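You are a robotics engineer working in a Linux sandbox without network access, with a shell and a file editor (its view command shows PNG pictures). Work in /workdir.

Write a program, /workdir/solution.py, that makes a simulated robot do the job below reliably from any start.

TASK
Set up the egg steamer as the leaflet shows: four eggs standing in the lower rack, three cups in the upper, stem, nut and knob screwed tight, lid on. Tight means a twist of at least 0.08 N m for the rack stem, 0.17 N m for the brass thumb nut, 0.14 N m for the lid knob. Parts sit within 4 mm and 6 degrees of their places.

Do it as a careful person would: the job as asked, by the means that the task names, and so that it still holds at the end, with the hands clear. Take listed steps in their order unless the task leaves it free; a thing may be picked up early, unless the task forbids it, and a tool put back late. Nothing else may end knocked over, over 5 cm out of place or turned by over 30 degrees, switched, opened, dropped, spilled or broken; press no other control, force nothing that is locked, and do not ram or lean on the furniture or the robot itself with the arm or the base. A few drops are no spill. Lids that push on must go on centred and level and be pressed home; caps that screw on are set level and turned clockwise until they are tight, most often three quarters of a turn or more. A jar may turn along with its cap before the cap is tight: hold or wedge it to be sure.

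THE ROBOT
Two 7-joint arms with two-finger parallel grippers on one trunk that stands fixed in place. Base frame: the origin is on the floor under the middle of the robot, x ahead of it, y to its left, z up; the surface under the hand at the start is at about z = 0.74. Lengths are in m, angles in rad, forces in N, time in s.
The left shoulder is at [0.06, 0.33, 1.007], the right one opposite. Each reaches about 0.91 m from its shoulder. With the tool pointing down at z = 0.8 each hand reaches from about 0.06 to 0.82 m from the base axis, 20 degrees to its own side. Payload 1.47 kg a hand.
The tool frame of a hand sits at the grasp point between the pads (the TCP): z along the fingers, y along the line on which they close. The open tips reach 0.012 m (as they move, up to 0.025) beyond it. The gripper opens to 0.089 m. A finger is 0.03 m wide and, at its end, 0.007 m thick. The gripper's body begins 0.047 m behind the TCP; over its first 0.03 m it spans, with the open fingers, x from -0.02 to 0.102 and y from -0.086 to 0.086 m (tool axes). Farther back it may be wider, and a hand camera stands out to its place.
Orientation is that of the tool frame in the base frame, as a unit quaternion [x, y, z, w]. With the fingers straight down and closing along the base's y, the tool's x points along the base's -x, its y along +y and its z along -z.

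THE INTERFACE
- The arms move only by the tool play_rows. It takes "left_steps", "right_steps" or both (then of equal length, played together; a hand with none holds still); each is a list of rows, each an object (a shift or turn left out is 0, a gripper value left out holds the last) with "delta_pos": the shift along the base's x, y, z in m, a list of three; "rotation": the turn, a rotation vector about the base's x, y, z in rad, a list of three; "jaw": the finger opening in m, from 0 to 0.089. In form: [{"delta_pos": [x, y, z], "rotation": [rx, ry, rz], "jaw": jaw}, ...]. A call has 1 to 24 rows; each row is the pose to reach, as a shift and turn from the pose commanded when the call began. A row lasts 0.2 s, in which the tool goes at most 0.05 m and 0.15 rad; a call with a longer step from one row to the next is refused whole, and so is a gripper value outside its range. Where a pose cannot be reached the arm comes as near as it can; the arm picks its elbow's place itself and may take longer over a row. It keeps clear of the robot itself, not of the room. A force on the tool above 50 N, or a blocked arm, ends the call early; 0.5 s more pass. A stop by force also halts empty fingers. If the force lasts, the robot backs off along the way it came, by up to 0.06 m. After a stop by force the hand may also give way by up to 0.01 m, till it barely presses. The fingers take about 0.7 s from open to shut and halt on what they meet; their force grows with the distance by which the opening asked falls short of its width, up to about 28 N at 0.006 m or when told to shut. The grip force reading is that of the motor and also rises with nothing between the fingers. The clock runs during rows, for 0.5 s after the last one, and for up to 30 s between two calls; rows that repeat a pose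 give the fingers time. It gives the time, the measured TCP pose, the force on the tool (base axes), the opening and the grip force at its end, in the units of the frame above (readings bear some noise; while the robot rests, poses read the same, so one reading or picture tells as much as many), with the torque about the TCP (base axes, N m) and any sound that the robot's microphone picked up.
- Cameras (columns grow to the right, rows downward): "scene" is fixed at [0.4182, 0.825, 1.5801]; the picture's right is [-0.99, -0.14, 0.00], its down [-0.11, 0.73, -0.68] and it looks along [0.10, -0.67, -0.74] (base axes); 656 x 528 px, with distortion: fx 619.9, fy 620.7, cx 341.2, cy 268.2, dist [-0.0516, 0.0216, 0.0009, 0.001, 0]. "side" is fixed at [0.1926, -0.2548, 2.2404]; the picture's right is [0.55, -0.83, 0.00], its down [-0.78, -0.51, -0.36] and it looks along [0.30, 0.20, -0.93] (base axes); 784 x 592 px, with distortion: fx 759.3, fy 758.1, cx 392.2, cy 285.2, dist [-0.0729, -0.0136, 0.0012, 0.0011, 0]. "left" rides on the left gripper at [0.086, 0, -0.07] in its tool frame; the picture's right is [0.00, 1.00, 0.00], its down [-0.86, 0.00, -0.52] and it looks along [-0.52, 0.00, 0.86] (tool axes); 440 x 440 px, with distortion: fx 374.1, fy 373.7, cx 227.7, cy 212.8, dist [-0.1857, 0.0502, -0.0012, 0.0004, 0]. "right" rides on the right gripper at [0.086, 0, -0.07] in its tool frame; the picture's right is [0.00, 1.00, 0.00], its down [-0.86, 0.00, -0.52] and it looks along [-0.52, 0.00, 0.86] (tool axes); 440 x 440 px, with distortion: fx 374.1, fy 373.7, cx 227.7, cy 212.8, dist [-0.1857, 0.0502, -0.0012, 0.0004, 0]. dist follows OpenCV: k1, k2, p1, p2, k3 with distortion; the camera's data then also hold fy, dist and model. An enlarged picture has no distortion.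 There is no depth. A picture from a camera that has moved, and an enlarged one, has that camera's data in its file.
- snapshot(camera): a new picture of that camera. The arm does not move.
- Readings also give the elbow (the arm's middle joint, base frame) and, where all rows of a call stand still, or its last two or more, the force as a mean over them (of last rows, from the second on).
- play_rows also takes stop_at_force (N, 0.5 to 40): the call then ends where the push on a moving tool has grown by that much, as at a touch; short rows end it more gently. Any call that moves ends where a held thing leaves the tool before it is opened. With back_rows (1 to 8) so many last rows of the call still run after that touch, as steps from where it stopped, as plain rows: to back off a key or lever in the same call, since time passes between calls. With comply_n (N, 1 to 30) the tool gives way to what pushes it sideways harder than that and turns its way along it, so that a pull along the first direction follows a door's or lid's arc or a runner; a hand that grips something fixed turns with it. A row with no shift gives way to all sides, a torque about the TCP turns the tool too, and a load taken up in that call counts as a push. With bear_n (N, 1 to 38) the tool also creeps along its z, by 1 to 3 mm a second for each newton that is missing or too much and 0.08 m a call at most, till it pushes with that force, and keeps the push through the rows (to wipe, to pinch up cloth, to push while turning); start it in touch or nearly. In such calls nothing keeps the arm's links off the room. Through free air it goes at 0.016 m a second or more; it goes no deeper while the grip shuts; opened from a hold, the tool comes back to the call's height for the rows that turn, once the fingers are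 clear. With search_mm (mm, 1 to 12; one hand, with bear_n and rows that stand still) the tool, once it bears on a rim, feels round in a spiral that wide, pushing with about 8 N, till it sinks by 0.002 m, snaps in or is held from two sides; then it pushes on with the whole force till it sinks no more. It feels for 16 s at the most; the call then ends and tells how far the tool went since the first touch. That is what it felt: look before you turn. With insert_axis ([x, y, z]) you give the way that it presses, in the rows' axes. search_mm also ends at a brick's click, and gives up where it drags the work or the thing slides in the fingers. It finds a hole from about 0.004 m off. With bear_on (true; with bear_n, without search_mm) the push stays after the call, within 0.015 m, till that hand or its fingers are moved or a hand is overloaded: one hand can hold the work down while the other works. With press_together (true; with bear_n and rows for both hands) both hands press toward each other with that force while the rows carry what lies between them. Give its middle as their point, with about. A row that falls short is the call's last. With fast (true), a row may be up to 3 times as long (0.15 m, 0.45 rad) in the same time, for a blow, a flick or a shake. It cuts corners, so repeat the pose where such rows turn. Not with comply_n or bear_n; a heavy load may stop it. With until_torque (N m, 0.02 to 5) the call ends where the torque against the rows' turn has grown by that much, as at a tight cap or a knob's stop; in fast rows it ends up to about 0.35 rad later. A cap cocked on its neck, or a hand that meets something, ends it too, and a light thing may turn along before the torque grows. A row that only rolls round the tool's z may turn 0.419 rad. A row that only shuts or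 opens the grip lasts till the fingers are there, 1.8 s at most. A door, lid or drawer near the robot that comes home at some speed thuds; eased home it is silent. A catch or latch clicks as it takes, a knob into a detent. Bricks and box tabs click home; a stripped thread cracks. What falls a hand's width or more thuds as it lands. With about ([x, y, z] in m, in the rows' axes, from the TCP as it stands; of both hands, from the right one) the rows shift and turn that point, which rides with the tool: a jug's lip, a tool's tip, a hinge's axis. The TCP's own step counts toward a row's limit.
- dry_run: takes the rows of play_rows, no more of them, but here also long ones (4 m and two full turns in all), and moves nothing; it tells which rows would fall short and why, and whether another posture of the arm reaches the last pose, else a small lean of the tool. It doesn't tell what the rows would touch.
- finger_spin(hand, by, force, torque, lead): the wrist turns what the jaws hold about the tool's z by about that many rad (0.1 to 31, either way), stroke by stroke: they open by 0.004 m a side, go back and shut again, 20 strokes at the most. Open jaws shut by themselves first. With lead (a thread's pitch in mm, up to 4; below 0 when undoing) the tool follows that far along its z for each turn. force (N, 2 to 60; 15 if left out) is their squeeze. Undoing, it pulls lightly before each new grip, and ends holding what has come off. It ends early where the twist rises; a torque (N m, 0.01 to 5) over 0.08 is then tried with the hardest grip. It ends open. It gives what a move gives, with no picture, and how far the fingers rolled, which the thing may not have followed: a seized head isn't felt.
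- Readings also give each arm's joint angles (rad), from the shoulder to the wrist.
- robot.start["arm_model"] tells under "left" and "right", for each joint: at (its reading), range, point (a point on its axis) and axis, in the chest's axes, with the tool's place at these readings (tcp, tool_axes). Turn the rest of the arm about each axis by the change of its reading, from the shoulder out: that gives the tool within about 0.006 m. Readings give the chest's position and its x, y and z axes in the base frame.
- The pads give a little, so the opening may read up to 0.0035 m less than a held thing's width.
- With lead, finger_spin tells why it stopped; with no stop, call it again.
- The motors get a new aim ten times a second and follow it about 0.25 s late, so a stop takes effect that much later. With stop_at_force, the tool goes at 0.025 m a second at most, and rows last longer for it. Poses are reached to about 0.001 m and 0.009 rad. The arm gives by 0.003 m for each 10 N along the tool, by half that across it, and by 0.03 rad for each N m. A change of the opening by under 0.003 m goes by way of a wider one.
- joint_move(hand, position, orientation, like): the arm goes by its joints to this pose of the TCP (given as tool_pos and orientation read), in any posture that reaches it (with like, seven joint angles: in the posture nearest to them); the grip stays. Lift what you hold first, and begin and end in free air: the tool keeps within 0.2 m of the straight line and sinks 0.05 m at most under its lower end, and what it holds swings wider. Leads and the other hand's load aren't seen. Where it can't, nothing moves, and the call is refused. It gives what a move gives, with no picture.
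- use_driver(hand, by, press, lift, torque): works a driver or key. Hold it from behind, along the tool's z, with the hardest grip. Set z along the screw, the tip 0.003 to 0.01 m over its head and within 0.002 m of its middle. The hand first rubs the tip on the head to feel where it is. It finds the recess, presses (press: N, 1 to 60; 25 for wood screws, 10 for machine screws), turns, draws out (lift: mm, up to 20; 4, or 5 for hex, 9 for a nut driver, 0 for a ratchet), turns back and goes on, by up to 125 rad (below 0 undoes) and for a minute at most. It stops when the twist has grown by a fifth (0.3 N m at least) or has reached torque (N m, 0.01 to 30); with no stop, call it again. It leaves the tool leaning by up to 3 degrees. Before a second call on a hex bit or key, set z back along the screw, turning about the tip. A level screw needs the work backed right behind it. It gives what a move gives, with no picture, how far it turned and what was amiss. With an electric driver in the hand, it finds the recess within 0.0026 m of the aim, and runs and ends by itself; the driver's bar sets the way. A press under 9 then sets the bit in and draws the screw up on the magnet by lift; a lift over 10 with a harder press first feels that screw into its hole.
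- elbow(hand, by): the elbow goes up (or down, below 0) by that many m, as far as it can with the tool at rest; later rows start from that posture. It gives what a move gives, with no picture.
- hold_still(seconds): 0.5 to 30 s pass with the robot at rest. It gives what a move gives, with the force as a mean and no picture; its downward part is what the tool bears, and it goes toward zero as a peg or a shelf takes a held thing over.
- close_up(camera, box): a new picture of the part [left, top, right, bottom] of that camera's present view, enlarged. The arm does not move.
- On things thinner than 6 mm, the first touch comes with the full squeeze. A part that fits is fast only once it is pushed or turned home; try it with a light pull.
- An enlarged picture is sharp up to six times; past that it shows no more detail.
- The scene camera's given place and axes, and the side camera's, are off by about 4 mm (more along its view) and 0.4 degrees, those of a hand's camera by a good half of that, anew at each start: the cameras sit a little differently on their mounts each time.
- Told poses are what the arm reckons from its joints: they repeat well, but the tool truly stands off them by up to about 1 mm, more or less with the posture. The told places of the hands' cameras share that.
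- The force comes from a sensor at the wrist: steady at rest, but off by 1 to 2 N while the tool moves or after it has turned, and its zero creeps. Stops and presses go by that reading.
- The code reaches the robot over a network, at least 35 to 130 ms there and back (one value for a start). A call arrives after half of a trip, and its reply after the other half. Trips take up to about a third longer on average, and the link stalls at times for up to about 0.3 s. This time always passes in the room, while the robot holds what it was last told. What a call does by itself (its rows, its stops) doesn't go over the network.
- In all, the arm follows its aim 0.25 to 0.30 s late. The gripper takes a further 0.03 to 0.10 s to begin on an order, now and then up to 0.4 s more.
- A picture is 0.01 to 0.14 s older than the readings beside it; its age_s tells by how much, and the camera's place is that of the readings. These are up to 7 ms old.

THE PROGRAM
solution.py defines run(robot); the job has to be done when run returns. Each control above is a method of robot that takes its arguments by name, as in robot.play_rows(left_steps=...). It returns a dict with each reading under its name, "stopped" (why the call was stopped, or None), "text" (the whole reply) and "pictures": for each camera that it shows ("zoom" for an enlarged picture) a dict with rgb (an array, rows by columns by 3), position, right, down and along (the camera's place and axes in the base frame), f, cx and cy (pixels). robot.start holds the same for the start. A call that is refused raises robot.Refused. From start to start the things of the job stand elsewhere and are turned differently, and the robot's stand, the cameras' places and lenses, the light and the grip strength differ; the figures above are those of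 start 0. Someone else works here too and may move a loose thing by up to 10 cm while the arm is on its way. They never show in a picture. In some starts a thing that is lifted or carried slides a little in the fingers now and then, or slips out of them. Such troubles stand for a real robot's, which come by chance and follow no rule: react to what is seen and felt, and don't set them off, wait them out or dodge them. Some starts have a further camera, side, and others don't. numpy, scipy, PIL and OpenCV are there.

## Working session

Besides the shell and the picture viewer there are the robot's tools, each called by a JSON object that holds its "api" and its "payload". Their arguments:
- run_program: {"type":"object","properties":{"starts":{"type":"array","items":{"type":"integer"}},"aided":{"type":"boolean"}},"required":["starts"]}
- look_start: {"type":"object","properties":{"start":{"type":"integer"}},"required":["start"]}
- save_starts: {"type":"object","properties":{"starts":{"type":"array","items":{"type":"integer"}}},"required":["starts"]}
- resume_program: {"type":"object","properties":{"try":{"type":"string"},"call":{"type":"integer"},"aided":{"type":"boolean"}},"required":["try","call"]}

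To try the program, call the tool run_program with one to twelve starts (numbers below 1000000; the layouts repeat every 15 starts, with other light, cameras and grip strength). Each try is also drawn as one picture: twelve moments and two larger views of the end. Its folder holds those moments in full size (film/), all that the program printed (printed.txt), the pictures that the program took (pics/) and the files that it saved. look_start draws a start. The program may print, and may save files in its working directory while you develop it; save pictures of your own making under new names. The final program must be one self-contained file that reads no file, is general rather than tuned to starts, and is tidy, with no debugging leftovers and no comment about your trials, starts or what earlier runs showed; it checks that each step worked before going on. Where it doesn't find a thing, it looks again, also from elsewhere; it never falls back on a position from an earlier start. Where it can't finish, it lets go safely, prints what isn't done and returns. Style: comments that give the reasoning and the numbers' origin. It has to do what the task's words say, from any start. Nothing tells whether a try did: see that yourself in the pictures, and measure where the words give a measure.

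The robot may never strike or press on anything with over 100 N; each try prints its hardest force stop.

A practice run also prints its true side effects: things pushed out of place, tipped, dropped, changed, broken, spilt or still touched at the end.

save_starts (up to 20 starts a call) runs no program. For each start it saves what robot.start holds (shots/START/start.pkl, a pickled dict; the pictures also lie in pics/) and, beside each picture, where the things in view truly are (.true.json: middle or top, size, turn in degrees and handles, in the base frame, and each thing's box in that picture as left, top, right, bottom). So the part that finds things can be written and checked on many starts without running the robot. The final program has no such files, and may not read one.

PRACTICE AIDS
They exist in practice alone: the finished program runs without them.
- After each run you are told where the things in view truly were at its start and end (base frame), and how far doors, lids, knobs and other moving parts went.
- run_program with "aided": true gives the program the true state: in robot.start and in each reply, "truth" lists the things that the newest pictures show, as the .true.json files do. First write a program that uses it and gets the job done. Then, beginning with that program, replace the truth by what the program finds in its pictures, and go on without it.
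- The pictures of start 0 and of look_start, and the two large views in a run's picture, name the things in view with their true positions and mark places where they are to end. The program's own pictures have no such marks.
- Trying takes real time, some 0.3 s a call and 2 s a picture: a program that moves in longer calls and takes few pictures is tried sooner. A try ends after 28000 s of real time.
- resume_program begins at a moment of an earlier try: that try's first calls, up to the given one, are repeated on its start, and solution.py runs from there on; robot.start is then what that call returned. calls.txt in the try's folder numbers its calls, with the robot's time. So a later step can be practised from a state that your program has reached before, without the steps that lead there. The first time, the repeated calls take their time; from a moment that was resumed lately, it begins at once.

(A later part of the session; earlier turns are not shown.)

```bash
cd /workdir; cat dev/src/20_vision.py
```

```text
# ---------------------------------------------------------------------------------------------------------------
# Pictures, and fitting shapes to their edges.
# ---------------------------------------------------------------------------------------------------------------

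class View:
    """A picture with its camera. The camera's frame has x to the right, y down and z along the view."""

    def __init__(self, picture, wood=None):
        self.rgb = picture["rgb"]
        axes = np.stack([picture["right"], picture["down"], picture["along"]], 1)
        self.camera = self.told = Pose(picture["position"], Rotation.from_matrix(axes).as_matrix())
        self.focal = np.array([picture["f"], picture.get("fy", picture["f"])], float)
        self.centre = np.array([picture["cx"], picture["cy"]], float)
        self.dist = np.array(picture.get("dist", np.zeros(5)), float)
        self.size = np.array(self.rgb.shape[1::-1])
        self.blocked = np.zeros(self.rgb.shape[:2], np.uint8)
        self.smooth = cv2.GaussianBlur(self.rgb.astype(np.float32), (0, 0), 0.8)
        self._directions, self._tints = {}, None
        # Red over green and green over blue, as logarithms, hardly change between sun and shade.
        logs = np.log(self.smooth + 8)
        self.chroma, self.light = logs[..., :2] - logs[..., 1:], logs[..., 1]
        self.wood = self.wood_chroma() if wood is None else wood

    def wood_chroma(self):
        """The table's colour, which shows this camera's cast. It is about (0.23, 0.34), give or take 0.1."""
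        alike = self.chroma[(np.abs(self.chroma - [0.25, 0.42]) < [0.2, 0.27]).all(2)]
        return np.median(alike, 0) if len(alike) > 5000 else np.array([0.23, 0.34])

    def tint(self, name):
        """How much each pixel has this colour, from 0 to 1. Against the table, eggs stand at (0.33, 0.30), cups and
        brass at (0.1, 0.7), and all that is white, grey or black at (-0.21, -0.33)."""
        if self._tints is None:
            red, yellow = np.moveaxis(self.chroma - self.wood, 2, 0).astype(np.float32)
            grey = ramp(-red - yellow, 0.2, 0.35)
            darker = np.float32(np.median(self.light[self.blocked == 0])) - self.light
            self._tints = {"brown": ramp(red, 0.08, 0.18) * ramp(red - yellow, -0.3, -0.15),
                           "yellow": ramp(yellow - np.maximum(red, 0), 0.1, 0.25),
                           "grey": grey, "black": grey * ramp(darker, 0.3, 0.6)}
        return self._tints[name]

    def specks(self, size):
        """How much each pixel differs in brightness from most of those within `size` pixels, from 0 to 1."""
        light = (45 * self.light).astype(np.uint8)
        return ramp(cv2.absdiff(light, cv2.medianBlur(light, int(size) | 1)) / np.float32(45), 0.06, 0.25)

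    def project(self, points, camera=None):
        q = (camera or self.camera).into(points)
        depth = np.maximum(q[..., 2], 1e-3)
        x, y = q[..., 0] / depth, q[..., 1] / depth
        if self.dist.any():
            k1, k2, p1, p2, k3 = self.dist
            r2 = np.minimum(x * x + y * y, 1.2)  # the lens model folds back far outside the picture
            gain = 1 + r2 * (k1 + r2 * (k2 + r2 * k3))
            x, y = (x * gain + 2 * p1 * x * y + p2 * (r2 + 2 * x * x),
                    y * gain + 2 * p2 * x * y + p1 * (r2 + 2 * y * y))
        return np.stack([x, y], -1) * self.focal + self.centre

    def rays(self, pixels):
        matrix = np.array([[self.focal[0], 0, self.centre[0]], [0, self.focal[1], self.centre[1]], [0, 0, 1]])
        flat = cv2.undistortPoints(np.array(pixels, float).reshape(-1, 1, 2), matrix, self.dist)[:, 0]
        return unit(np.c_[flat, np.ones(len(flat))]) @ self.camera.R.T

    def on_plane(self, pixels, z):
        rays = self.rays(pixels)
        return self.camera.p + rays * ((z - self.camera.p[2]) / np.minimum(rays[:, 2], -1e-3))[:, None]

    def pixel_size(self, point):
        return max(self.camera.into(point)[2], 0.02) / self.focal[0]

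    def shows(self, pixels, margin=2):
        inside = ((pixels >= margin) & (pixels <= self.size - 1 - margin)).all(-1)
        index = np.clip(pixels, 0, self.size - 1).round().astype(int)
        return inside & (self.blocked[index[..., 1], index[..., 0]] == 0)

    def block(self, corners):
        """Leaves out the part of the picture that a convex body (a finger) covers."""
        corners = corners[self.camera.into(corners)[:, 2] > 0.01]
        if len(corners) > 2:
            hull = cv2.convexHull(np.clip(self.project(corners), -9000, 9000).round().astype(np.int32))
            cv2.fillConvexPoly(self.blocked, hull, 1)

    def sample(self, image, pixels):
        flat = pixels.reshape(-1, pixels.shape[-2], 2).astype(np.float32)
        values = cv2.remap(image, flat, None, cv2.INTER_LINEAR, borderMode=cv2.BORDER_REPLICATE)
        return values.reshape(pixels.shape[:-1] + image.shape[2:])

    def directions(self, blur):
        """Edge strength times (cos, sin) of twice the edge's angle: light-on-dark and dark-on-light count alike, as
        steel mirrors its surroundings, and clutter averages to nothing."""
        if blur not in self._directions:
            gx, gy = (cv2.Scharr(self.smooth, -1, *d, scale=1 / 32) for d in ((1, 0), (0, 1)))
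            xx, yy, xy = (gx * gx).mean(2), (gy * gy).mean(2), (gx * gy).mean(2)
            floor = (FAINT + FAINT_SHARE * self.smooth.mean(2)) ** 2
            field = np.dstack([xx - yy, 2 * xy]) / (xx + yy + floor)[..., None]
            field[self.blocked > 0] = 0
            self._directions[blur] = cv2.GaussianBlur(field, (0, 0), blur) if blur else field
        return self._directions[blur]

    def outline(self, shape, pose, spacing, plain=False):
        """The part's edges every `spacing` pixels: points (own frame), their pixels, and the edges' normals there."""
        own, along = shape.edges(pose.into(self.camera.p), spacing * self.pixel_size(pose.out(shape.middle)), plain)
        pixels = self.project(pose.out(own))
        return own, pixels, unit(self.project(pose.out(own + 1e-4 * along)) - pixels)[:, ::-1] * [1, -1]

    def sees(self, points, others=()):
        seen = self.shows(self.project(points)) & (self.camera.into(points)[:, 2] > 0.02)
        sight = unit(points - self.camera.p)
        for other in others:
            way = other.middle - self.camera.p
            near = seen & (way @ way - (sight @ way) ** 2 < (1.5 * other.shape.radius + other.shape.middle[2]) ** 2)
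            if near.any():
                seen[near] = ~other.shape.hides(other.pose.into(points[near]), other.pose.into(self.camera.p))
        return seen


# An edge counts half where the picture changes by this many levels a pixel, plus this share of its brightness:
# about three times the grain.
FAINT, FAINT_SHARE = 1.5, 0.015


class Edges:
    """The picture's edge peaks along the normals of one part's outline, in one view."""

    def __init__(self, view, shape, pose, reach, plain=False, others=()):
        self.view = view
        outline = view.outline(shape, pose, 4.0, plain)
        seen = view.sees(pose.out(outline[0]), others)
        self.own, self.pixels, self.normals = (a[seen] for a in outline)
        self.count = len(self.own)
        self.seen = self.count / max(len(seen), 1)
        if not self.count:
            return
        steps = np.arange(-np.ceil(reach) - 2, np.ceil(reach) + 2.1, 0.5)
        line = self.pixels[:, None] + steps[:, None] * self.normals[:, None]
        along = self.normals[:, None, ::-1] * [1, -1]
        left, middle, right = (view.sample(view.smooth, line + k * along) for k in (-1, 0, 1))
        colour = (left + middle + right) / 3
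        across = np.sqrt(((colour[:, 2:] - colour[:, :-2]) ** 2).mean(2))
        sideways = np.sqrt(((right - left)[:, 1:-1] ** 2).mean(2)) / 2
        floor = FAINT + FAINT_SHARE * colour[:, 1:-1].mean(2)
        a, b, c = across[:, :-2], across[:, 1:-1], across[:, 2:]
        strength = (across ** 2 / (across ** 2 + floor ** 2 + 6 * sideways ** 2))[:, 1:-1]
        self.strength = np.where((b > a) & (b >= c) & view.shows(line[:, 2:-2], 1), strength, 0)
        self.offsets = steps[2:-2] + 0.25 * np.clip((a - c) / np.minimum(a - 2 * b + c, -1e-6), -1, 1)

    def moved(self, pose, camera=None):
        """How far each point lies along its normal when the part or the camera has this pose."""
        return ((self.view.project(pose.out(self.own), camera) - self.pixels) * self.normals).sum(1)

    def pull(self, moved, width):
        """For each point: the way to the peaks within about `width` pixels, and how much that counts."""
        gap = self.offsets - moved[:, None]
        weight = self.strength ** 2 * np.exp(-0.5 * (gap / width) ** 2)
        total = weight.sum(1)
        return (weight * gap).sum(1) / np.maximum(total, 1e-9), total / (total + 0.15)

    def support(self, moved, width=1.0):
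        """For each point: how strong an edge lies on it, from 0 to 1."""
        return (self.strength * np.exp(-0.5 * ((self.offsets - moved[..., None]) / width) ** 2)).max(-1)


def settle(residuals, state, apply, priors, widths, total=0.0):
    """Gauss-Newton on the pulls of the edges, which reach less and less far. residuals(state) lists (Edges, offsets);
    priors are the sizes that the steps are expected to have in all (zero holds one fixed), of which `total` is already
    made. Gives the state and the new total."""
    free, probes = np.flatnonzero(priors), 1e-5 * np.eye(len(priors))
    total = total + np.zeros(len(priors))
    for width in widths:
        now = residuals(state)
        gap, weight = (np.concatenate(a) for a in zip(*(edges.pull(moved, width) for edges, moved in now)))
        base = np.concatenate([moved for _, moved in now])
        slopes = np.stack([np.concatenate([moved for _, moved in residuals(apply(state, probes[k]))]) - base
                           for k in free], 1) / 1e-5
        weighted = slopes * (weight / (2 * width ** 2))[:, None]  # halved: neighbouring points share their errors
        step = np.zeros(len(priors))
        step[free] = np.linalg.solve(weighted.T @ slopes + np.diag(priors[free] ** -2.0),
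                                     weighted.T @ gap - total[free] / priors[free] ** 2)
        state, total = apply(state, step), total + step
    return state, total


class Thing:
    """A part somewhere. score tells how well the pictures bear that out, seen how much of its outline they show (1 is
    one whole outline)."""

    def __init__(self, shape, pose, score=0.0, seen=0.0):
        self.shape, self.pose, self.score, self.seen = shape, pose, score, seen
        self.place = None  # in the steamer, once it is there

    @property
    def middle(self):
        return self.pose.out(self.shape.middle)

    def apart(self, other):
        return np.linalg.norm((self.middle - other.middle)[:2])


def showing(views, shape, pose, most=5):
    """The views whose field comes within the part's size of it, those that have it nearest their middle first."""
    middle = pose.out(shape.middle)
    off = [np.abs(view.project(middle) - view.size / 2).max() - shape.radius / view.pixel_size(middle)
           if view.camera.into(middle)[2] > 0.03 else np.inf for view in views]
    return [views[k] for k in np.argsort(off)[:most] if off[k] < views[k].size[0] / 2]


def judge(shape, pose, views, others=(), plain=False):
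    """The share of the outline that lies on edges, lessened where the colour inside is wrong. Each view counts by how
    much of the outline it shows, and a tenth of an outline is added as unsupported, so that a scrap proves little."""
    support = seen = 0.0
    for view in showing(views, shape, pose):
        edges = Edges(view, shape, pose, 2, plain, others)
        if edges.count:
            share = edges.support(np.zeros(edges.count)).mean()
            if shape.tint:
                points = pose.out(shape.inner)
                points = points[view.sees(points, others)]
                if len(points):
                    share *= 0.3 + 0.7 * view.sample(view.tint(shape.tint), view.project(points)[None]).mean()
            support, seen = support + share * edges.seen, seen + edges.seen
    return Thing(shape, pose, support / (seen + 0.1), seen)


def fit(shape, pose, views, priors, others=(), axes=np.eye(3), plain=False):
    """Moves the part onto its edges from a few pixels off. priors (mm and degrees) say how far it may be expected to
    shift along `axes` and to turn about them."""
    priors, total = np.array(priors, float) * np.repeat([MM, DEG], 3), 0.0

    def apply(pose, step):
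        return pose.turned(turn(axes @ step[3:]), pose.out(shape.middle)).shifted(axes @ step[:3])

    for reach, widths in ((7, (3, 2.5, 2)), (4, (1.5, 1.5, 1)), (3, (1, 1))):
        found = [Edges(view, shape, pose, reach, plain, others) for view in showing(views, shape, pose)]
        found = [edges for edges in found if edges.count]
        if found:
            pose, total = settle(lambda pose: [(edges, edges.moved(pose)) for edges in found], pose, apply, priors,
                                 widths, total)
    return judge(shape, pose, views, others, plain)


def match(shape, pose, shifts, views, step, others=(), plain=False):
    """For each shift of the pose, `step` apart: how well the pictures' edges run along the outline, roughly."""
    total, count = np.zeros(len(shifts)), np.zeros(len(shifts))
    for view in showing(views, shape, pose, 3):
        own, pixels, normals = view.outline(shape, pose, 5.0, plain)
        usable = np.flatnonzero(view.sees(pose.out(own), others) | ~view.shows(pixels))
        usable = usable[::1 + len(usable) // 90]
        if len(usable):
            pixels = view.project(pose.out(own[usable]) + shifts[:, None])
            blur = float(np.clip(round(0.5 * step / view.pixel_size(pose.out(shape.middle)) + 0.4), 1, 6))
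            x, y = normals[usable].T
            along = (view.sample(view.directions(blur), pixels) * np.c_[x * x - y * y, 2 * x * y]).sum(2)
            shown = view.shows(pixels)
            total, count = total + (along * shown).mean(1), count + shown.mean(1)
    return total / (count + 0.3)


def best_match(shape, poses, shifts, views, step, others=(), plain=False, keep=1):
    """The `keep` poses that match best, each at its best shift."""
    scores = np.array([match(shape, pose, shifts, views, step, others, plain) for pose in poses])
    return [poses[k].shifted(shifts[scores[k].argmax()]) for k in np.argsort(-scores.max(1))[:keep]]


def align(views, things):
    """Each hand's camera is also turned by some tenths of a degree, about the pads by which its place was set. Views of
    the same large parts from different sides tell by how much. Gives the corrected mounts."""
    sides = sorted({view.side for view in views})
    pads = CAMERA.into([0, 0, 0.005])

    def apply(state, step):
        turns, shifts = step[:3 * len(sides)].reshape(-1, 3), step[3 * len(sides):].reshape(-1, 3)
        return ({side: state[0][side].turned(turn(by), pads) for side, by in zip(sides, turns)},
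                [pose.shifted(by) for pose, by in zip(state[1], shifts)])

    state = {view.side: view.told.inverse() @ view.camera for view in views}, [thing.pose for thing in things]
    priors, total = np.r_[np.full(3 * len(sides), 0.25 * DEG), np.tile([3 * MM, 3 * MM, 0], len(things))], 0.0
    for reach, widths in ((5, (2, 2, 1.5)), (3, (1, 1))):
        found = [(k, Edges(view, thing.shape, state[1][k], reach, others=things[:k] + things[k + 1:]))
                 for k, thing in enumerate(things) for view in showing(views, thing.shape, thing.pose)]
        state, total = settle(lambda state: [(edges, edges.moved(state[1][k], edges.view.told @ state[0][edges.view.side]))
                                             for k, edges in found if edges.count], state, apply, priors, widths, total)
        for view in views:
            view.camera = view.told @ state[0][view.side]
    for thing, pose in zip(things, state[1]):
        thing.pose = pose
    return state[0]
```

```bash
cd /workdir; cat dev/src/25_scene.py
```

```text
# ---------------------------------------------------------------------------------------------------------------
# The table: what stands on it, and how high things reach over each spot.
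# ---------------------------------------------------------------------------------------------------------------

TABLE = 0.74
AREA = np.array([[0.2, -0.78], [1.08, 0.78]])  # all that the arms can reach of the table
CELL = 1.5 * MM
MARGINS = np.array([1.5, 3, 4.5, 6, 9, 12, 16.5, 21]) * MM  # kept to the sides, and with each of them, above:
HEADROOMS = np.array([1, 1, 1, 4, 6, 9, 12, 18]) * MM
FOUND, SURE = 0.4, 0.55  # parts score 0.5 to 0.9 where they are, and wood, trays and cloth up to 0.3
NEEDED = {POT: 1, EGG_RACK: 1, CUP_RACK: 1, RING: 1, LID: 1, CUP: 3, EGG: 4, NUT: 1, KNOB: 1, STEM: 1}


def cells(points):
    index = ((points[..., :2] - AREA[0]) / CELL).round().astype(int)
    index = np.clip(index, 0, ((AREA[1] - AREA[0]) / CELL).astype(int))
    return index[..., 0], index[..., 1]


def disc(radius):
    return cv2.getStructuringElement(cv2.MORPH_ELLIPSE, (2 * round(radius / CELL) + 1,) * 2)


class Relief:
    """The height of the highest thing over each spot, and the same with everything widened by each of MARGINS. What is
    above it can always leave straight upward."""

    def __init__(self, heights):
        self.heights = heights
        self.widened = np.array([cv2.dilate(heights, disc(margin)) + np.float32(headroom)
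                                 for margin, headroom in zip(MARGINS, HEADROOMS)])

    def lack(self, points, margins):
        """How much the points must rise to be clear, each by its margin (an index into MARGINS)."""
        return (self.widened[(margins,) + cells(points)] - points[..., 2]).max(-1)


class Scene:
    def __init__(self):
        self.things = []
        self.clutter = np.zeros(((AREA[1] - AREA[0]) / CELL).astype(int) + 1, np.float32)
        self.known = np.zeros(self.clutter.shape, bool)

    def all(self, shape):
        return [thing for thing in self.things if thing.shape is shape]

    def besides(self, *left_out):
        return [thing for thing in self.things if thing not in left_out]

    def floor(self, point):
        on_tray = any(TRAY.covers(tray.pose.into(point)) for tray in self.all(TRAY))
        return TABLE + TRAY_FLOOR * on_tray

    def resting(self, shape, point, tilt=0.0, heading=0.0):
        """The part with its middle over the point, tipped toward `heading`, lying on the table or a tray."""
        if isinstance(shape, Board):
            return upright(np.r_[point[:2], TABLE], heading)
        pose = Pose(np.zeros(3), turn(UP * heading) @ turn([0, tilt, 0]))
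        pose = pose.shifted(np.r_[point[:2], 0] - pose.out(shape.middle))
        return pose.shifted(UP * (self.floor(pose.out(shape.middle)) - shape.lowest(pose)))

    def relief(self, without=(), clutter=1.0):
        heights = TABLE + clutter * self.clutter
        for thing in self.besides(*without):
            points = thing.pose.out(thing.shape.skin(0.8 * CELL))
            points = points[np.argsort(points[:, 2])]
            index = cells(points)
            heights[index] = np.maximum(heights[index], points[:, 2])
        return Relief(heights.astype(np.float32))

    def scan(self, shape, views, places, step, tilt, heading):
        """How well the outline matches at each place. It is drawn anew for every 10 cm, as the perspective changes."""
        scores = np.zeros(len(places))
        tiles = (places[:, :2] / max(0.1, shape.radius)).round() @ [1, 100]
        for tile in np.unique(tiles):
            these = tiles == tile
            centre = places[these].mean(0)
            scores[these] = match(shape, self.resting(shape, centre, tilt, heading), places[these] - centre, views, step,
                                  plain=True)
        return scores

    def taken(self, shape, places, others):
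        """Where the part would stand in something else, or off the table."""
        taken = self.clutter[cells(places)] > (0 if shape is STEM else 0.03)
        for other in others:
            if type(other.shape) is type(shape) and (shape, other.shape) != (EGG, EGG_HOLDER):
                taken |= np.linalg.norm((places - other.middle)[:, :2], axis=1) < 0.8 * (shape.radius + other.shape.radius)
            elif other.shape is LEAFLET:
                taken |= LEAFLET.covers(other.pose.into(places))
        return taken

    def spots(self, shape, views, others, count, near=None, lying=False):
        """The `count` likeliest poses of the part, by its outline and by its colour if it has one: anywhere, or within
        16 cm of a point."""
        step = 2.5 * MM if shape.radius < 0.03 else 5 * MM if shape.radius < 0.1 else 10 * MM
        low, high = AREA if near is None else np.clip(near[:2] + [[-0.16], [0.16]], *AREA)
        places = grid(np.arange(low[0], high[0], step), np.arange(low[1], high[1], step), [0.0])
        places = places[~self.taken(shape, places, others)]
        tinted = np.zeros(len(places)) if shape.tint else np.ones(len(places))
        for view in views if shape.tint else ():
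            pixels = view.project(places + UP * (TABLE + 0.7 * shape.height))
            index = np.clip(pixels, 0, view.size - 1).astype(int)
            size = min(shape.radius, 0.04) / view.pixel_size(view.on_plane([view.centre], TABLE)[0])
            tint = view.tint(shape.tint) * (view.blocked == 0)
            if shape is STEM:  # grey like the trays and seen nearly end on, but it glints
                tint = tint * view.specks(5 * size)
            blurred = cv2.GaussianBlur(tint, (0, 0), 0.4 * size)
            tinted = np.maximum(tinted, blurred[index[:, 1], index[:, 0]] * view.shows(pixels))
        places, tinted = places[tinted > 0.4], tinted[tinted > 0.4]
        ways = [(0.0, heading) for heading in (span(8 * DEG, 4 * DEG) if isinstance(shape, Board) else [0.0])]
        if lying:
            ways += [(tilt, heading) for tilt in shape.rests for heading in np.arange(24) * np.pi / 12]
        scores = np.array([self.scan(shape, views, places, step, *way) for way in ways]) * tinted
        found = []
        while len(found) < count and len(places) and scores.max() > 0:
            way, place = np.unravel_index(scores.argmax(), scores.shape)
            found.append(self.resting(shape, places[place], *ways[way]))
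            scores[:, np.linalg.norm(places - places[place], axis=1) < max(0.02, 0.4 * shape.radius)] = -1
        return found

    def standing(self, shape, pose, views, others=(), slack=6 * MM):
        """Fits a part that stands upright within `slack` of the pose."""
        if isinstance(shape, Board):
            return fit(shape, pose, views, (10, 10, 0, 0, 0, 3), others)
        step = max(slack / 5, 1.2 * MM)
        pose = best_match(shape, [pose], grid(span(slack, step), span(slack, step), [0.0]), views, step, others, True)[0]
        give = 2 if shape in (EGG, EGG_RACK) else 0  # these may stand in a holder or on a tray's edge
        thing = fit(shape, pose, views, (4, 4, give, 0, 0, 0), others, plain=True)
        if shape.folds:
            turns = [thing.pose.turned(turn(UP * yaw)) for yaw in span(np.pi / shape.folds, 4 * DEG)]
            pose = best_match(shape, turns, np.zeros((1, 3)), views, 4 * MM)[0]
            thing = fit(shape, pose, views, (2, 2, give, give / 2, give / 2, 3), others)
        return thing

    def fallen(self, shape, point, views, others=(), slack=12 * MM):
        """Fits the part lying near the point in any of the ways that it can."""
        poses = [self.resting(shape, point, tilt, heading) for tilt in shape.rests
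                 for heading in (np.arange(16) * np.pi / 8 if tilt < 3 else [0.0])]
        step = max(slack / 8, 2 * MM)
        shifts = grid(span(slack, step), span(slack, step), [0.0])
        poses = best_match(shape, poses, shifts, showing(views, shape, poses[0], 2), step, others, keep=5)
        return max((fit(shape, pose, views, (4, 4, 3, 15, 15, 15), others) for pose in poses), key=lambda t: t.score)

    def posed(self, shape, pose, views, others=(), slack=6 * MM, lying=True):
        """The part as it stands or, if that fits the pictures clearly better, as it lies."""
        thing = self.standing(shape, self.resting(shape, pose.out(shape.middle), 0, pose.yaw), views, others, slack)
        if lying and len(shape.rests) and thing.score < 0.8:
            fallen = self.fallen(shape, pose.out(shape.middle), views, others)
            if fallen.score > thing.score + 0.08 and fallen.pose.tilt > 12 * DEG:
                return fallen
        return thing

    def refit(self, thing, views):
        """The thing as close views show it, which is mostly within some millimetres of how it was last seen."""
        shape, others = thing.shape, self.besides(thing)
        found = self.standing(shape, thing.pose, views, others)
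        if shape is EGG or found.pose.tilt > 10 * DEG:
            tipped = fit(shape, found.pose, views, (3, 3, 3, 10, 10, 10), others)
            found = tipped if tipped.pose.tilt > 3 * DEG or found.pose.tilt > 0 else found
        if found.score < 0.7:
            anew = self.posed(shape, thing.pose, views, others, 15 * MM)
            found = anew if anew.score > found.score + 0.05 else found
        return found

    def take_in(self, views, wanted, least=FOUND, near=None, lying=False):
        """Finds the wanted numbers of things, those that fit best first, so that each explains away its likenesses."""
        for view, leaflet in itertools.product(views, self.all(LEAFLET)):
            view.block(leaflet.pose.out(LEAFLET.corners))  # it has pictures of the parts on it
        found = [self.posed(shape, pose, views, self.things, lying=lying or shape is not STEM)
                 for shape, count in wanted.items() if len(self.all(shape)) < count
                 for pose in self.spots(shape, views, self.things, count + (9 if shape is STEM else 4), near, lying)]
        for thing in sorted(found, key=lambda thing: -thing.score):
            if (thing.score > least and len(self.all(thing.shape)) < wanted[thing.shape]
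                    and not self.taken(thing.shape, thing.middle[None], self.things)[0]):
                self.things.append(thing)

    def map_clutter(self, views):
        """What is neither wood nor a known thing is a cloth or the like, or lies beyond the table. A crumpled cloth is
        taken to rise from 10 mm at its hem, as steeply as 1.5 to 1, up to 60 mm."""
        places = grid(*(AREA[0, k] + CELL * np.arange(self.clutter.shape[k]) for k in (0, 1)), [TABLE + 0.01])
        seen, wooden = np.zeros((2, len(places)), bool)
        for view in views:
            pixels = view.project(places)
            index = np.clip(pixels, 0, view.size - 1).astype(int)
            off = view.chroma[index[:, 1], index[:, 0]] - view.wood
            seen |= view.shows(pixels)
            wooden |= view.shows(pixels) & (off.sum(1) > -0.28)  # yellow and brown things count as wood here
        self.known = seen.reshape(self.clutter.shape)
        strange = (seen & ~wooden).reshape(self.clutter.shape) & (self.relief(clutter=0).widened[5] < TABLE + HEADROOMS[5] + MM)
        strange = cv2.morphologyEx(strange.astype(np.uint8), cv2.MORPH_CLOSE, disc(4 * MM))
        _, labels = cv2.connectedComponents(cv2.morphologyEx(strange, cv2.MORPH_OPEN, disc(7 * MM)))
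        inside = cv2.distanceTransform((labels > 0).astype(np.uint8), cv2.DIST_L2, 3) * CELL
        large = np.unique(labels[inside > 0.022])  # wider than the knob
        self.clutter = np.minimum(0.01 + 1.5 * inside, 0.06).astype(np.float32) * np.isin(labels, large)

    def survey(self, views):
        """Takes in the whole table. Gives the corrected mounts of the cameras."""
        self.take_in(views, {TRAY: 2, LEAFLET: 1}, 0.3)
        self.take_in(views, {shape: count for shape, count in NEEDED.items() if shape.radius > 0.05})
        mounts = align(views, [thing for thing in self.things if thing.shape in NEEDED])
        self.map_clutter(views)
        self.take_in(views, {CUP: 3, EGG: 4, NUT: 1, KNOB: 1, EGG_HOLDER: 4})
        self.take_in(views, {STEM: 1}, 0.2)  # it is only some pixels wide from there, and a close look will tell
        return mounts
```

```bash
cd /workdir; cat dev/src/30_arm.py dev/src/35_plan.py
```

```text
# ---------------------------------------------------------------------------------------------------------------
# The arms.
# ---------------------------------------------------------------------------------------------------------------

class Setback(Exception):
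    """A step went wrong in a way that a fresh look and another go may mend."""


class Failure(Exception):
    """The job can't be finished."""


OPEN = 0.089
ROW_SHIFT, ROW_TURN = 0.047, 0.14  # a little under what a row may do
# Where a hand's camera sits on the tool, as the robot's description gives it.
CAMERA = Pose([0.0857, 0, -0.0699],
              Rotation.from_matrix([[0, -0.8557, -0.5175], [1, 0, 0], [0, -0.5175, 0.8557]]).as_matrix())
STRAIGHT_DOWN = np.arcsin(0.5175)  # with this lean of the tool its camera looks straight down


def tool_axes(heading, lean=0.0):
    """The tool pointing down with its camera toward `heading`, then leaning its fingers that way."""
    return turn(UP * heading) @ turn([0, -lean, 0]) @ np.diag([1.0, -1.0, -1.0])


def tool_heading(pose):
    return heading_of((swing(pose.axis, -UP) @ pose.R)[:, 0])


def tip_reach(width):
    """How far the fingertips stand beyond the TCP. They swing on links 55 mm long, which lie 35.5 mm out and 42 mm
    forward when the hand is open and the tips 12 mm beyond it."""
    return 0.012 + np.sqrt(0.055 ** 2 - (0.0355 - (OPEN - width) / 2) ** 2) - 0.042


class Pads:
    """The edges of the two pads that the hand's camera sees sharply: their tips and their far sides."""
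    middle = np.zeros(3)

    def __init__(self, width):
        tip, sides = tip_reach(width), (-width / 2, width / 2)
        self.points = np.array([[x * MM, y, tip - 1 * MM] for y in sides for x in np.linspace(-10, 10, 14)]
                               + [[-15 * MM, y, tip - z * MM] for y in sides for z in np.linspace(6, 28, 14)])

    def edges(self, *_):
        return self.points, np.repeat(np.eye(3)[[0, 2]], 28, 0)


class Arm:
    def __init__(self, robot, side):
        self.robot, self.side, self.sign = robot, side, 1 if side == "left" else -1
        start = robot.start
        chest = Pose(start["chest position"], np.transpose(start["chest axes"]))
        self.shoulder = chest.out(start["arm_model"][side]["point"][1])
        self.mount, self.wood, self.parked = Pose(np.zeros(3)), None, False
        self.load = None  # what it holds, posed in the tool's frame
        self.read(start)

    def read(self, reply):
        def reading(name):
            return np.array(reply[f"{self.side}_{name}"], float)

        self.pose = Pose(reading("tool_pos"), Rotation.from_quat(reading("orientation")).as_matrix())
        self.force, self.torque, self.joints = reading("force"), reading("ft_torque"), reading("joint angles")
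        self.width, self.squeeze = float(reading("gripper_width")), float(reading("gripper_force"))
        self.elbow = reading("elbow")
        return reply

    def call(self, control, **arguments):
        try:
            return self.read(getattr(self.robot, control)(**arguments))
        except self.robot.Refused as refusal:
            raise Setback(f"{control} was refused: {refusal}") from refusal

    def bearing(self, point):
        return heading_of(point - self.shoulder)

    def posture(self, pose):
        """With the elbow up: the stretch from shoulder to wrist, and about the angles of the last three joints (twist,
        bend, roll). By the arm model the wrist lies 247 mm behind the TCP and 76 mm beside the tool's axis, the links
        span 298 and 351 mm, and the forearm's axis dips 0.22 rad below its link."""
        way = pose.out([0, 0, -0.247]) - self.shoulder
        way -= 0.076 * unit(way - (way @ pose.axis) * pose.axis)
        stretch, bearing = np.linalg.norm(way), heading_of(way)
        dip = np.arccos(min((stretch ** 2 + 0.351 ** 2 - 0.298 ** 2) / (2 * 0.351 * stretch), 1))
        dip += 0.22 - np.arcsin(way[2] / stretch)
        x, y, z = (np.cos(dip) * level(bearing) - np.sin(dip) * UP) @ pose.R
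        hinge = unit(pose.R @ [y, -x, 0])
        return stretch, np.arccos(np.clip(hinge @ level(bearing + np.pi / 2), -1, 1)), np.arccos(z), np.arctan2(y, x)

    def roll(self, pose):
        """Zero with the camera turned away from the shoulder, and growing anticlockwise."""
        return self.posture(pose)[3]

    def sweep(self, a, b):
        """The move from a to b as a function of its share. The hand turns the way round that its last joint can, and
        keeps its lean relative to itself, so a thing that is upright at both ends is upright between them."""
        change = tool_heading(b) - tool_heading(a)
        rough = self.roll(b) - self.roll(a) + self.bearing(b.p) - self.bearing(a.p)
        change = rough + wrap(change - rough)
        unturned = b.turned(turn(-UP * change))
        return lambda share: a.toward(unturned, share).turned(turn(UP * change * share))

    def paced(self, a, b, shift=ROW_SHIFT):
        """The rows' poses from a to b. The first and last steps are halved, which eases the start and the stop."""
        sweep, count = self.sweep(a, b), 1
        while True:
            shares = np.r_[0, (np.arange(count - 1) + 0.5) / max(count - 1, 1), 1]
            poses = [sweep(share) for share in shares]
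            size = max(max(np.linalg.norm(q.p - p.p) / shift, np.linalg.norm(turn_of(q.R @ p.R.T)) / ROW_TURN)
                       for p, q in zip(poses, poses[1:]))
            if size <= 1:
                return poses[1:]
            count = max(count + 1, int((count - 1) * size))

    def rows(self, poses, jaw=None):
        return [{"delta_pos": (pose.p - self.pose.p).tolist(), "rotation": turn_of(pose.R @ self.pose.R.T).tolist(),
                 **({} if jaw is None else {"jaw": float(np.clip(jaw, 0, OPEN))})} for pose in poses]

    def play(self, rows, **options):
        return self.call("play_rows", **{self.side + "_steps": rows}, **options)

    def move(self, *stops, jaw=None, shift=ROW_SHIFT, **options):
        """Goes through the poses. Gives why it was stopped, or None."""
        poses = [pose for a, b in zip((self.pose,) + stops, stops) for pose in self.paced(a, b, shift)]
        while True:
            stopped = self.play(self.rows(poses[:24], jaw), **options)["stopped"]
            if not stopped and self.off(poses[:24][-1]) > 1.5 * MM:  # the reading may come before it has settled
                self.call("hold_still", seconds=0.5)
            if stopped or len(poses) <= 24:
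                return stopped
            poses = self.paced(self.pose, poses[24], shift) + poses[25:]

    def grip(self, width):
        self.play([{"jaw": float(np.clip(width, 0, OPEN))}])

    def lower(self, goal, entry, force):
        """Goes down till it touches, 4 mm past the goal at most, and gives how far above the goal that was. A stop takes
        a quarter of a second, so the rows shorten to 2 mm where the parts begin to engage and to 1 mm at the end."""
        now = self.pose.p[2] - goal.p[2]
        heights = np.r_[np.arange(now - 0.04, entry + 4 * MM, -0.04), np.arange(entry + 4 * MM, 3.5 * MM, -2 * MM),
                        np.arange(3, -5, -1) * MM]
        poses = [goal.shifted(UP * height) for height in heights if height < now]
        while poses and not self.play(self.rows(poses[:24]), stop_at_force=force)["stopped"]:
            poses = poses[24:]
        return self.pose.p[2] - goal.p[2]

    def off(self, pose):
        """How far the tool is from the pose; 1 degree counts as 1 mm."""
        return max(np.linalg.norm(pose.p - self.pose.p), np.linalg.norm(turn_of(pose.R @ self.pose.R.T)) * MM / DEG)

    def unfold(self, pose):
        """Goes by the joints into the plain posture, elbow up and wrist straight, which has room to all sides."""
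        like = [-self.bearing(pose.p), 0, 0, 2.0, 0, 1.2, 0]
        self.call("joint_move", hand=self.side, position=pose.p.tolist(), like=like,
                  orientation=Rotation.from_matrix(pose.R).as_quat().tolist())

    def raise_elbow(self):
        """Turns of the hand swing the elbow aside, where it stays, and more turns would take it to the wall."""
        aside = (self.elbow - self.shoulder) @ level(self.bearing(self.pose.out([0, 0, -0.247])) + np.pi / 2)
        if abs(aside) > 0.07:
            self.call("elbow", hand=self.side, by=0.2)

    def grips(self, shape):
        """Whether the opening is that of the part. The pads give by up to 3.5 mm, and nothing is thinner than the ring."""
        return max(shape.grip.width - 3.5 * MM, 1 * MM) < self.width < shape.grip.width + 3 * MM

    def view_of(self, picture):
        """The picture's own place for the camera wanders by a millimetre with the posture, the tool's reading does not;
        its axes are the finer ones. So the camera is hung on the tool's place and the picture's axes."""
        view = View(picture, self.wood)
        view.side = self.side
        view.tool = Pose(self.pose.p, view.told.R @ CAMERA.R.T)
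        view.told = view.tool @ CAMERA
        view.camera = view.told @ self.mount
        return view

    def look(self):
        view = self.view_of(self.robot.snapshot(camera=self.side)["pictures"][self.side])
        for box, _ in finger_boxes(self.width):
            view.block(view.tool.out(grid(*(box + np.sign(box - box[:, ::-1]) * MM))))
        return view

    def calibrate(self, picture):
        """The camera sits some millimetres off its nominal place. The pads are at a known place in the tool, so their
        edges in one picture with the hand open tell by how much."""
        view, pads = self.view_of(picture), Pads(self.width)
        edges = Edges(view, pads, view.tool, 30)
        trials = np.array(list(itertools.product(np.arange(-8, 8.1, 0.75), np.arange(-6, 6.1, 0.4),
                                                 np.arange(-11, 11.1, 0.75)))) * MM @ CAMERA.R
        slopes = np.stack([edges.moved(view.tool, view.told @ Pose(1e-4 * way)) for way in np.eye(3)], 1) / 1e-4
        table = edges.support(np.arange(-30, 30.1, 0.5)[:, None] * np.ones(edges.count), 1.5)
        index = np.clip(((trials @ slopes.T + 30) * 2).round().astype(int), 0, 120)
        self.mount = Pose(trials[table[index, np.arange(edges.count)].mean(1).argmax()])
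        for reach, widths in ((5, (2, 2, 1.5)), (3, (1, 1, 0.8))):
            view.camera = view.told @ self.mount
            edges = Edges(view, pads, view.tool, reach)
            self.mount = settle(lambda mount: [(edges, edges.moved(view.tool, view.told @ mount))], self.mount,
                                lambda mount, step: mount.shifted(step), np.full(3, 5 * MM), widths)[0]
# ---------------------------------------------------------------------------------------------------------------
# Choosing how to hold a part: the same hold has to fit where it lies and where it goes.
# ---------------------------------------------------------------------------------------------------------------

GAPS = np.array([3.5, 6, 10]) * MM  # between a pad and the part, where it is tight, fair and roomy
WIDE = len(MARGINS) - 1
HEADINGS = np.arange(24) * np.pi / 12
LONGEST, MOST_ROLL = 0.638, 2.65  # a little short of the straight arm and of the last joint's stops


def finger_boxes(width):
    """Pad, rib and three steps of the links, as ranges along the tool's axes (mm; out from the pad's face and back from
    its tip), each with the index of its margin. They are measured in pictures that one hand took of the other."""
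    half, tip = width / 2 / MM, tip_reach(width) / MM
    finger = [((-15, 15), (0, 7), (-38, 0), 0), ((-8.5, 8.5), (7, 14), (-40, -11), 0), ((-16, 16), (0, 24), (-53, -40), 2),
              ((-16, 16), (0, 38), (-66, -53), 2), ((-16, 16), (0, min(52, 86 - half)), (-85, -66), 2)]
    return [(np.array([x, side * np.add(y, half), np.add(z, tip)]) * MM, margin)
            for x, y, z, margin in finger for side in (-1, 1)]


# The palm, the body, its plug, the camera with its strut, the flange, and the wrist, which may bulge to any side.
BODY_BOXES = [(np.array(box) * MM, margin) for *box, margin in (
    ((-22, 28), (-52, 52), (-80, -47), 3), ((-37, 37), (-52, 52), (-148, -80), 3), ((-55, -32), (-16, 16), (-118, -80), 3),
    ((73, 107), (-14, 14), (-98, -63), 3), ((28, 73), (-12, 12), (-98, -66), 3), ((-38, 38), (-38, 38), (-178, -148), 4),
    ((-90, 90), (-90, 90), (-240, -235), 5))]


@functools.lru_cache(None)
def hand_points(*widths):
    """Points on the hand at these openings, and their margins. They lie closely enough that no wall, widened by that
    margin, slips between them."""
    points, margins = [], []
    for box, margin in BODY_BOXES + [box for width in widths for box in finger_boxes(width)]:
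        counts = np.ceil(np.abs(box[:, 1] - box[:, 0]) / (2 * MARGINS[margin] + 2 * MM)).astype(int) + 1
        filled = grid(*(np.linspace(*ends, count) for ends, count in zip(box, counts)))
        points.append(filled[np.isclose(filled[..., None], box).any((1, 2))])
        margins.append(np.full(len(points[-1]), margin))
    return np.vstack(points), np.concatenate(margins)


def room(tools, width, relief):
    """For each pose of the tool: the index of the widest of GAPS by which it can open there, or -1. The margins grow
    with the gap."""
    result = np.full(len(tools), -1)
    for index, gap in enumerate(GAPS):
        points, margins = hand_points(width, width + 2 * gap)
        for k in np.flatnonzero(result == index - 1):
            result[k] += relief.lack(tools[k].out(points), margins + index) <= 0
    return result


def strain(arm, tool):
    """How awkward the pose is for this arm, where 1 is about as bad as 15 degrees of lean; infinite if it can't, or would
    come near the other hand. A nearly straight wrist whips round at small moves, and a wrist far out to the side takes
    the arm toward the wall."""
    stretch, twist, bend, roll = arm.posture(tool)
    stretch = max(stretch, arm.posture(tool.shifted(0.08 * UP))[0])  # it has to come from above
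    across, outside = -arm.sign * tool.p[1], arm.sign * tool.out([0, 0, -0.247])[1]
    if stretch > LONGEST or across > 0.2 or abs(roll) > MOST_ROLL or twist > 2:
        return np.inf
    return (ramp(stretch, LONGEST - 0.025, LONGEST) + 3 * ramp(-stretch, -0.3, -0.15) + 4 * ramp(-bend, -0.4, -0.1)
            + 2 * ramp(across, 0, 0.2) + 5 * ramp(outside, 0.48, 0.58) + 0.15 * roll ** 2
            + angle_between(tool.axis, -UP) / (15 * DEG) + 10 * abs(tool.R[2, 1]))


def costs(arms, tools, width, relief):
    """For each arm and pose of the tool its cost, and for each pose its gap."""
    cost = np.array([[strain(arm, tool) for tool in tools] for arm in arms])
    fits, usable = np.full(len(tools), -1), np.flatnonzero(np.isfinite(cost).any(0))
    fits[usable] = room([tools[k] for k in usable], width, relief)
    return cost + np.array([3, 1, 0, np.inf])[fits], GAPS[fits]


class Place:
    """Where a part goes: `offset` in the frame of the thing that it is `on`, and turned by `yaw` against that thing.
    `entry` is how many mm higher it begins to engage, and `thread` how many of these are left to the thread."""

    def __init__(self, on, offset, entry=0.0, thread=0.0, yaw=0.0):
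        self.on, self.offset, self.yaw = on, np.array(offset), yaw
        self.entry, self.thread = entry * MM, thread * MM

    @property
    def pose(self):
        return upright(self.on.pose.out(self.offset), self.on.pose.yaw + self.yaw)

    def skew(self, shape, pose):
        """By how much a part with this pose is turned against the place. Only a rack's holes show that."""
        return wrap(pose.yaw - self.pose.yaw, 2 * np.pi / shape.folds) if shape.folds else 0.0


class Plan:
    """An arm, and its tool's poses and the pads' gaps for taking the thing and for setting it down at the place."""

    def __init__(self, cost, arm, thing, place, tools, gaps):
        self.cost, self.arm, self.thing, self.place = cost, arm, thing, place
        self.take, self.put = tools
        self.take_opening, self.put_opening = thing.shape.grip.width + 2 * np.array(gaps)
        self.held = self.take.inverse() @ thing.pose
        self.aim = self.put @ self.held
        self.rest = self.aim.p - place.pose.p  # zero unless it is left tipped


def holds(shape, leans):
    """The ways to hold the upright part, the best first: their cost, lean, and the tool's pose in the part's frame. A
    leaning pad's lower corner would hit the ground, so the part may also be held toward that corner."""
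    grip, found = shape.grip, []
    for lean, offset, (rank, depth), wall in itertools.product(leans, (0, 5, 9), enumerate(grip.depths),
                                                               {grip.wall, -grip.wall}):
        axes = tool_axes(0, lean)
        tool = Pose([0, wall, grip.height] - axes @ [-np.sign(lean) * offset * MM, 0, tip_reach(grip.width) - depth], axes)
        if (lean or not offset) and tool.out(hand_points(grip.width)[0])[:, 2].min() >= grip.floor:
            found.append((0.7 * rank + (offset / 7) ** 2, lean, tool))
    return sorted(found, key=lambda hold: hold[0] + abs(hold[1]) / (15 * DEG))


def plan_move(arms, thing, place, relief, final, limit=np.inf):
    """The cheapest way, if it costs less than `limit`, to take the thing and stand it at the place. A fallen thing may
    need more turning than one hold allows; at a place that isn't final it may then be left partly righted."""
    shape, best = thing.shape, None
    frame = Pose(thing.pose.p, swing(UP, thing.pose.axis) @ turn(UP * heading_of(thing.pose.axis)))
    goal = upright(place.pose.p, frame.yaw + place.pose.yaw - thing.pose.yaw)
    shifts = np.arange(len(HEADINGS))
    barred = np.where((shifts - shifts[:, None]) * shape.folds % len(HEADINGS), np.inf, 0)  # a rack's holes have places
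    most = 37.5 * DEG if final else 52.5 * DEG + thing.pose.tilt
    for base, lean, hold in holds(shape, span(most, 7.5 * DEG)):
        left = lean - np.clip(lean, -30 * DEG, 52.5 * DEG)
        if left and (final or abs(left) > thing.pose.tilt - 30 * DEG):
            continue
        base += abs(left) / (5 * DEG)
        if base + abs(lean - left) / (15 * DEG) >= limit:
            continue
        takes = [frame @ upright([0, 0, 0], heading) @ hold for heading in HEADINGS]
        take_cost, take_gaps = costs(arms, takes, shape.grip.width, relief)
        if base + take_cost.min() >= limit:
            continue
        tipped = Pose(np.zeros(3)).turned(turn([0, left, 0]), shape.middle)
        tipped = tipped.shifted(-UP * shape.lowest(tipped))
        puts = [goal @ upright([0, 0, 0], heading) @ tipped @ hold for heading in HEADINGS]
        put_cost, put_gaps = costs(arms, puts, shape.grip.width, relief)
        total = base + take_cost[:, :, None] + put_cost[:, None, :] + barred
        total += np.array([0.5 * arm.parked for arm in arms])[:, None, None]
        a, i, j = np.unravel_index(total.argmin(), total.shape)
        if total[a, i, j] < limit:
            limit = total[a, i, j]
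            best = Plan(limit, arms[a], thing, place, (takes[i], puts[j]), (take_gaps[i], put_gaps[j]))
    return best
```

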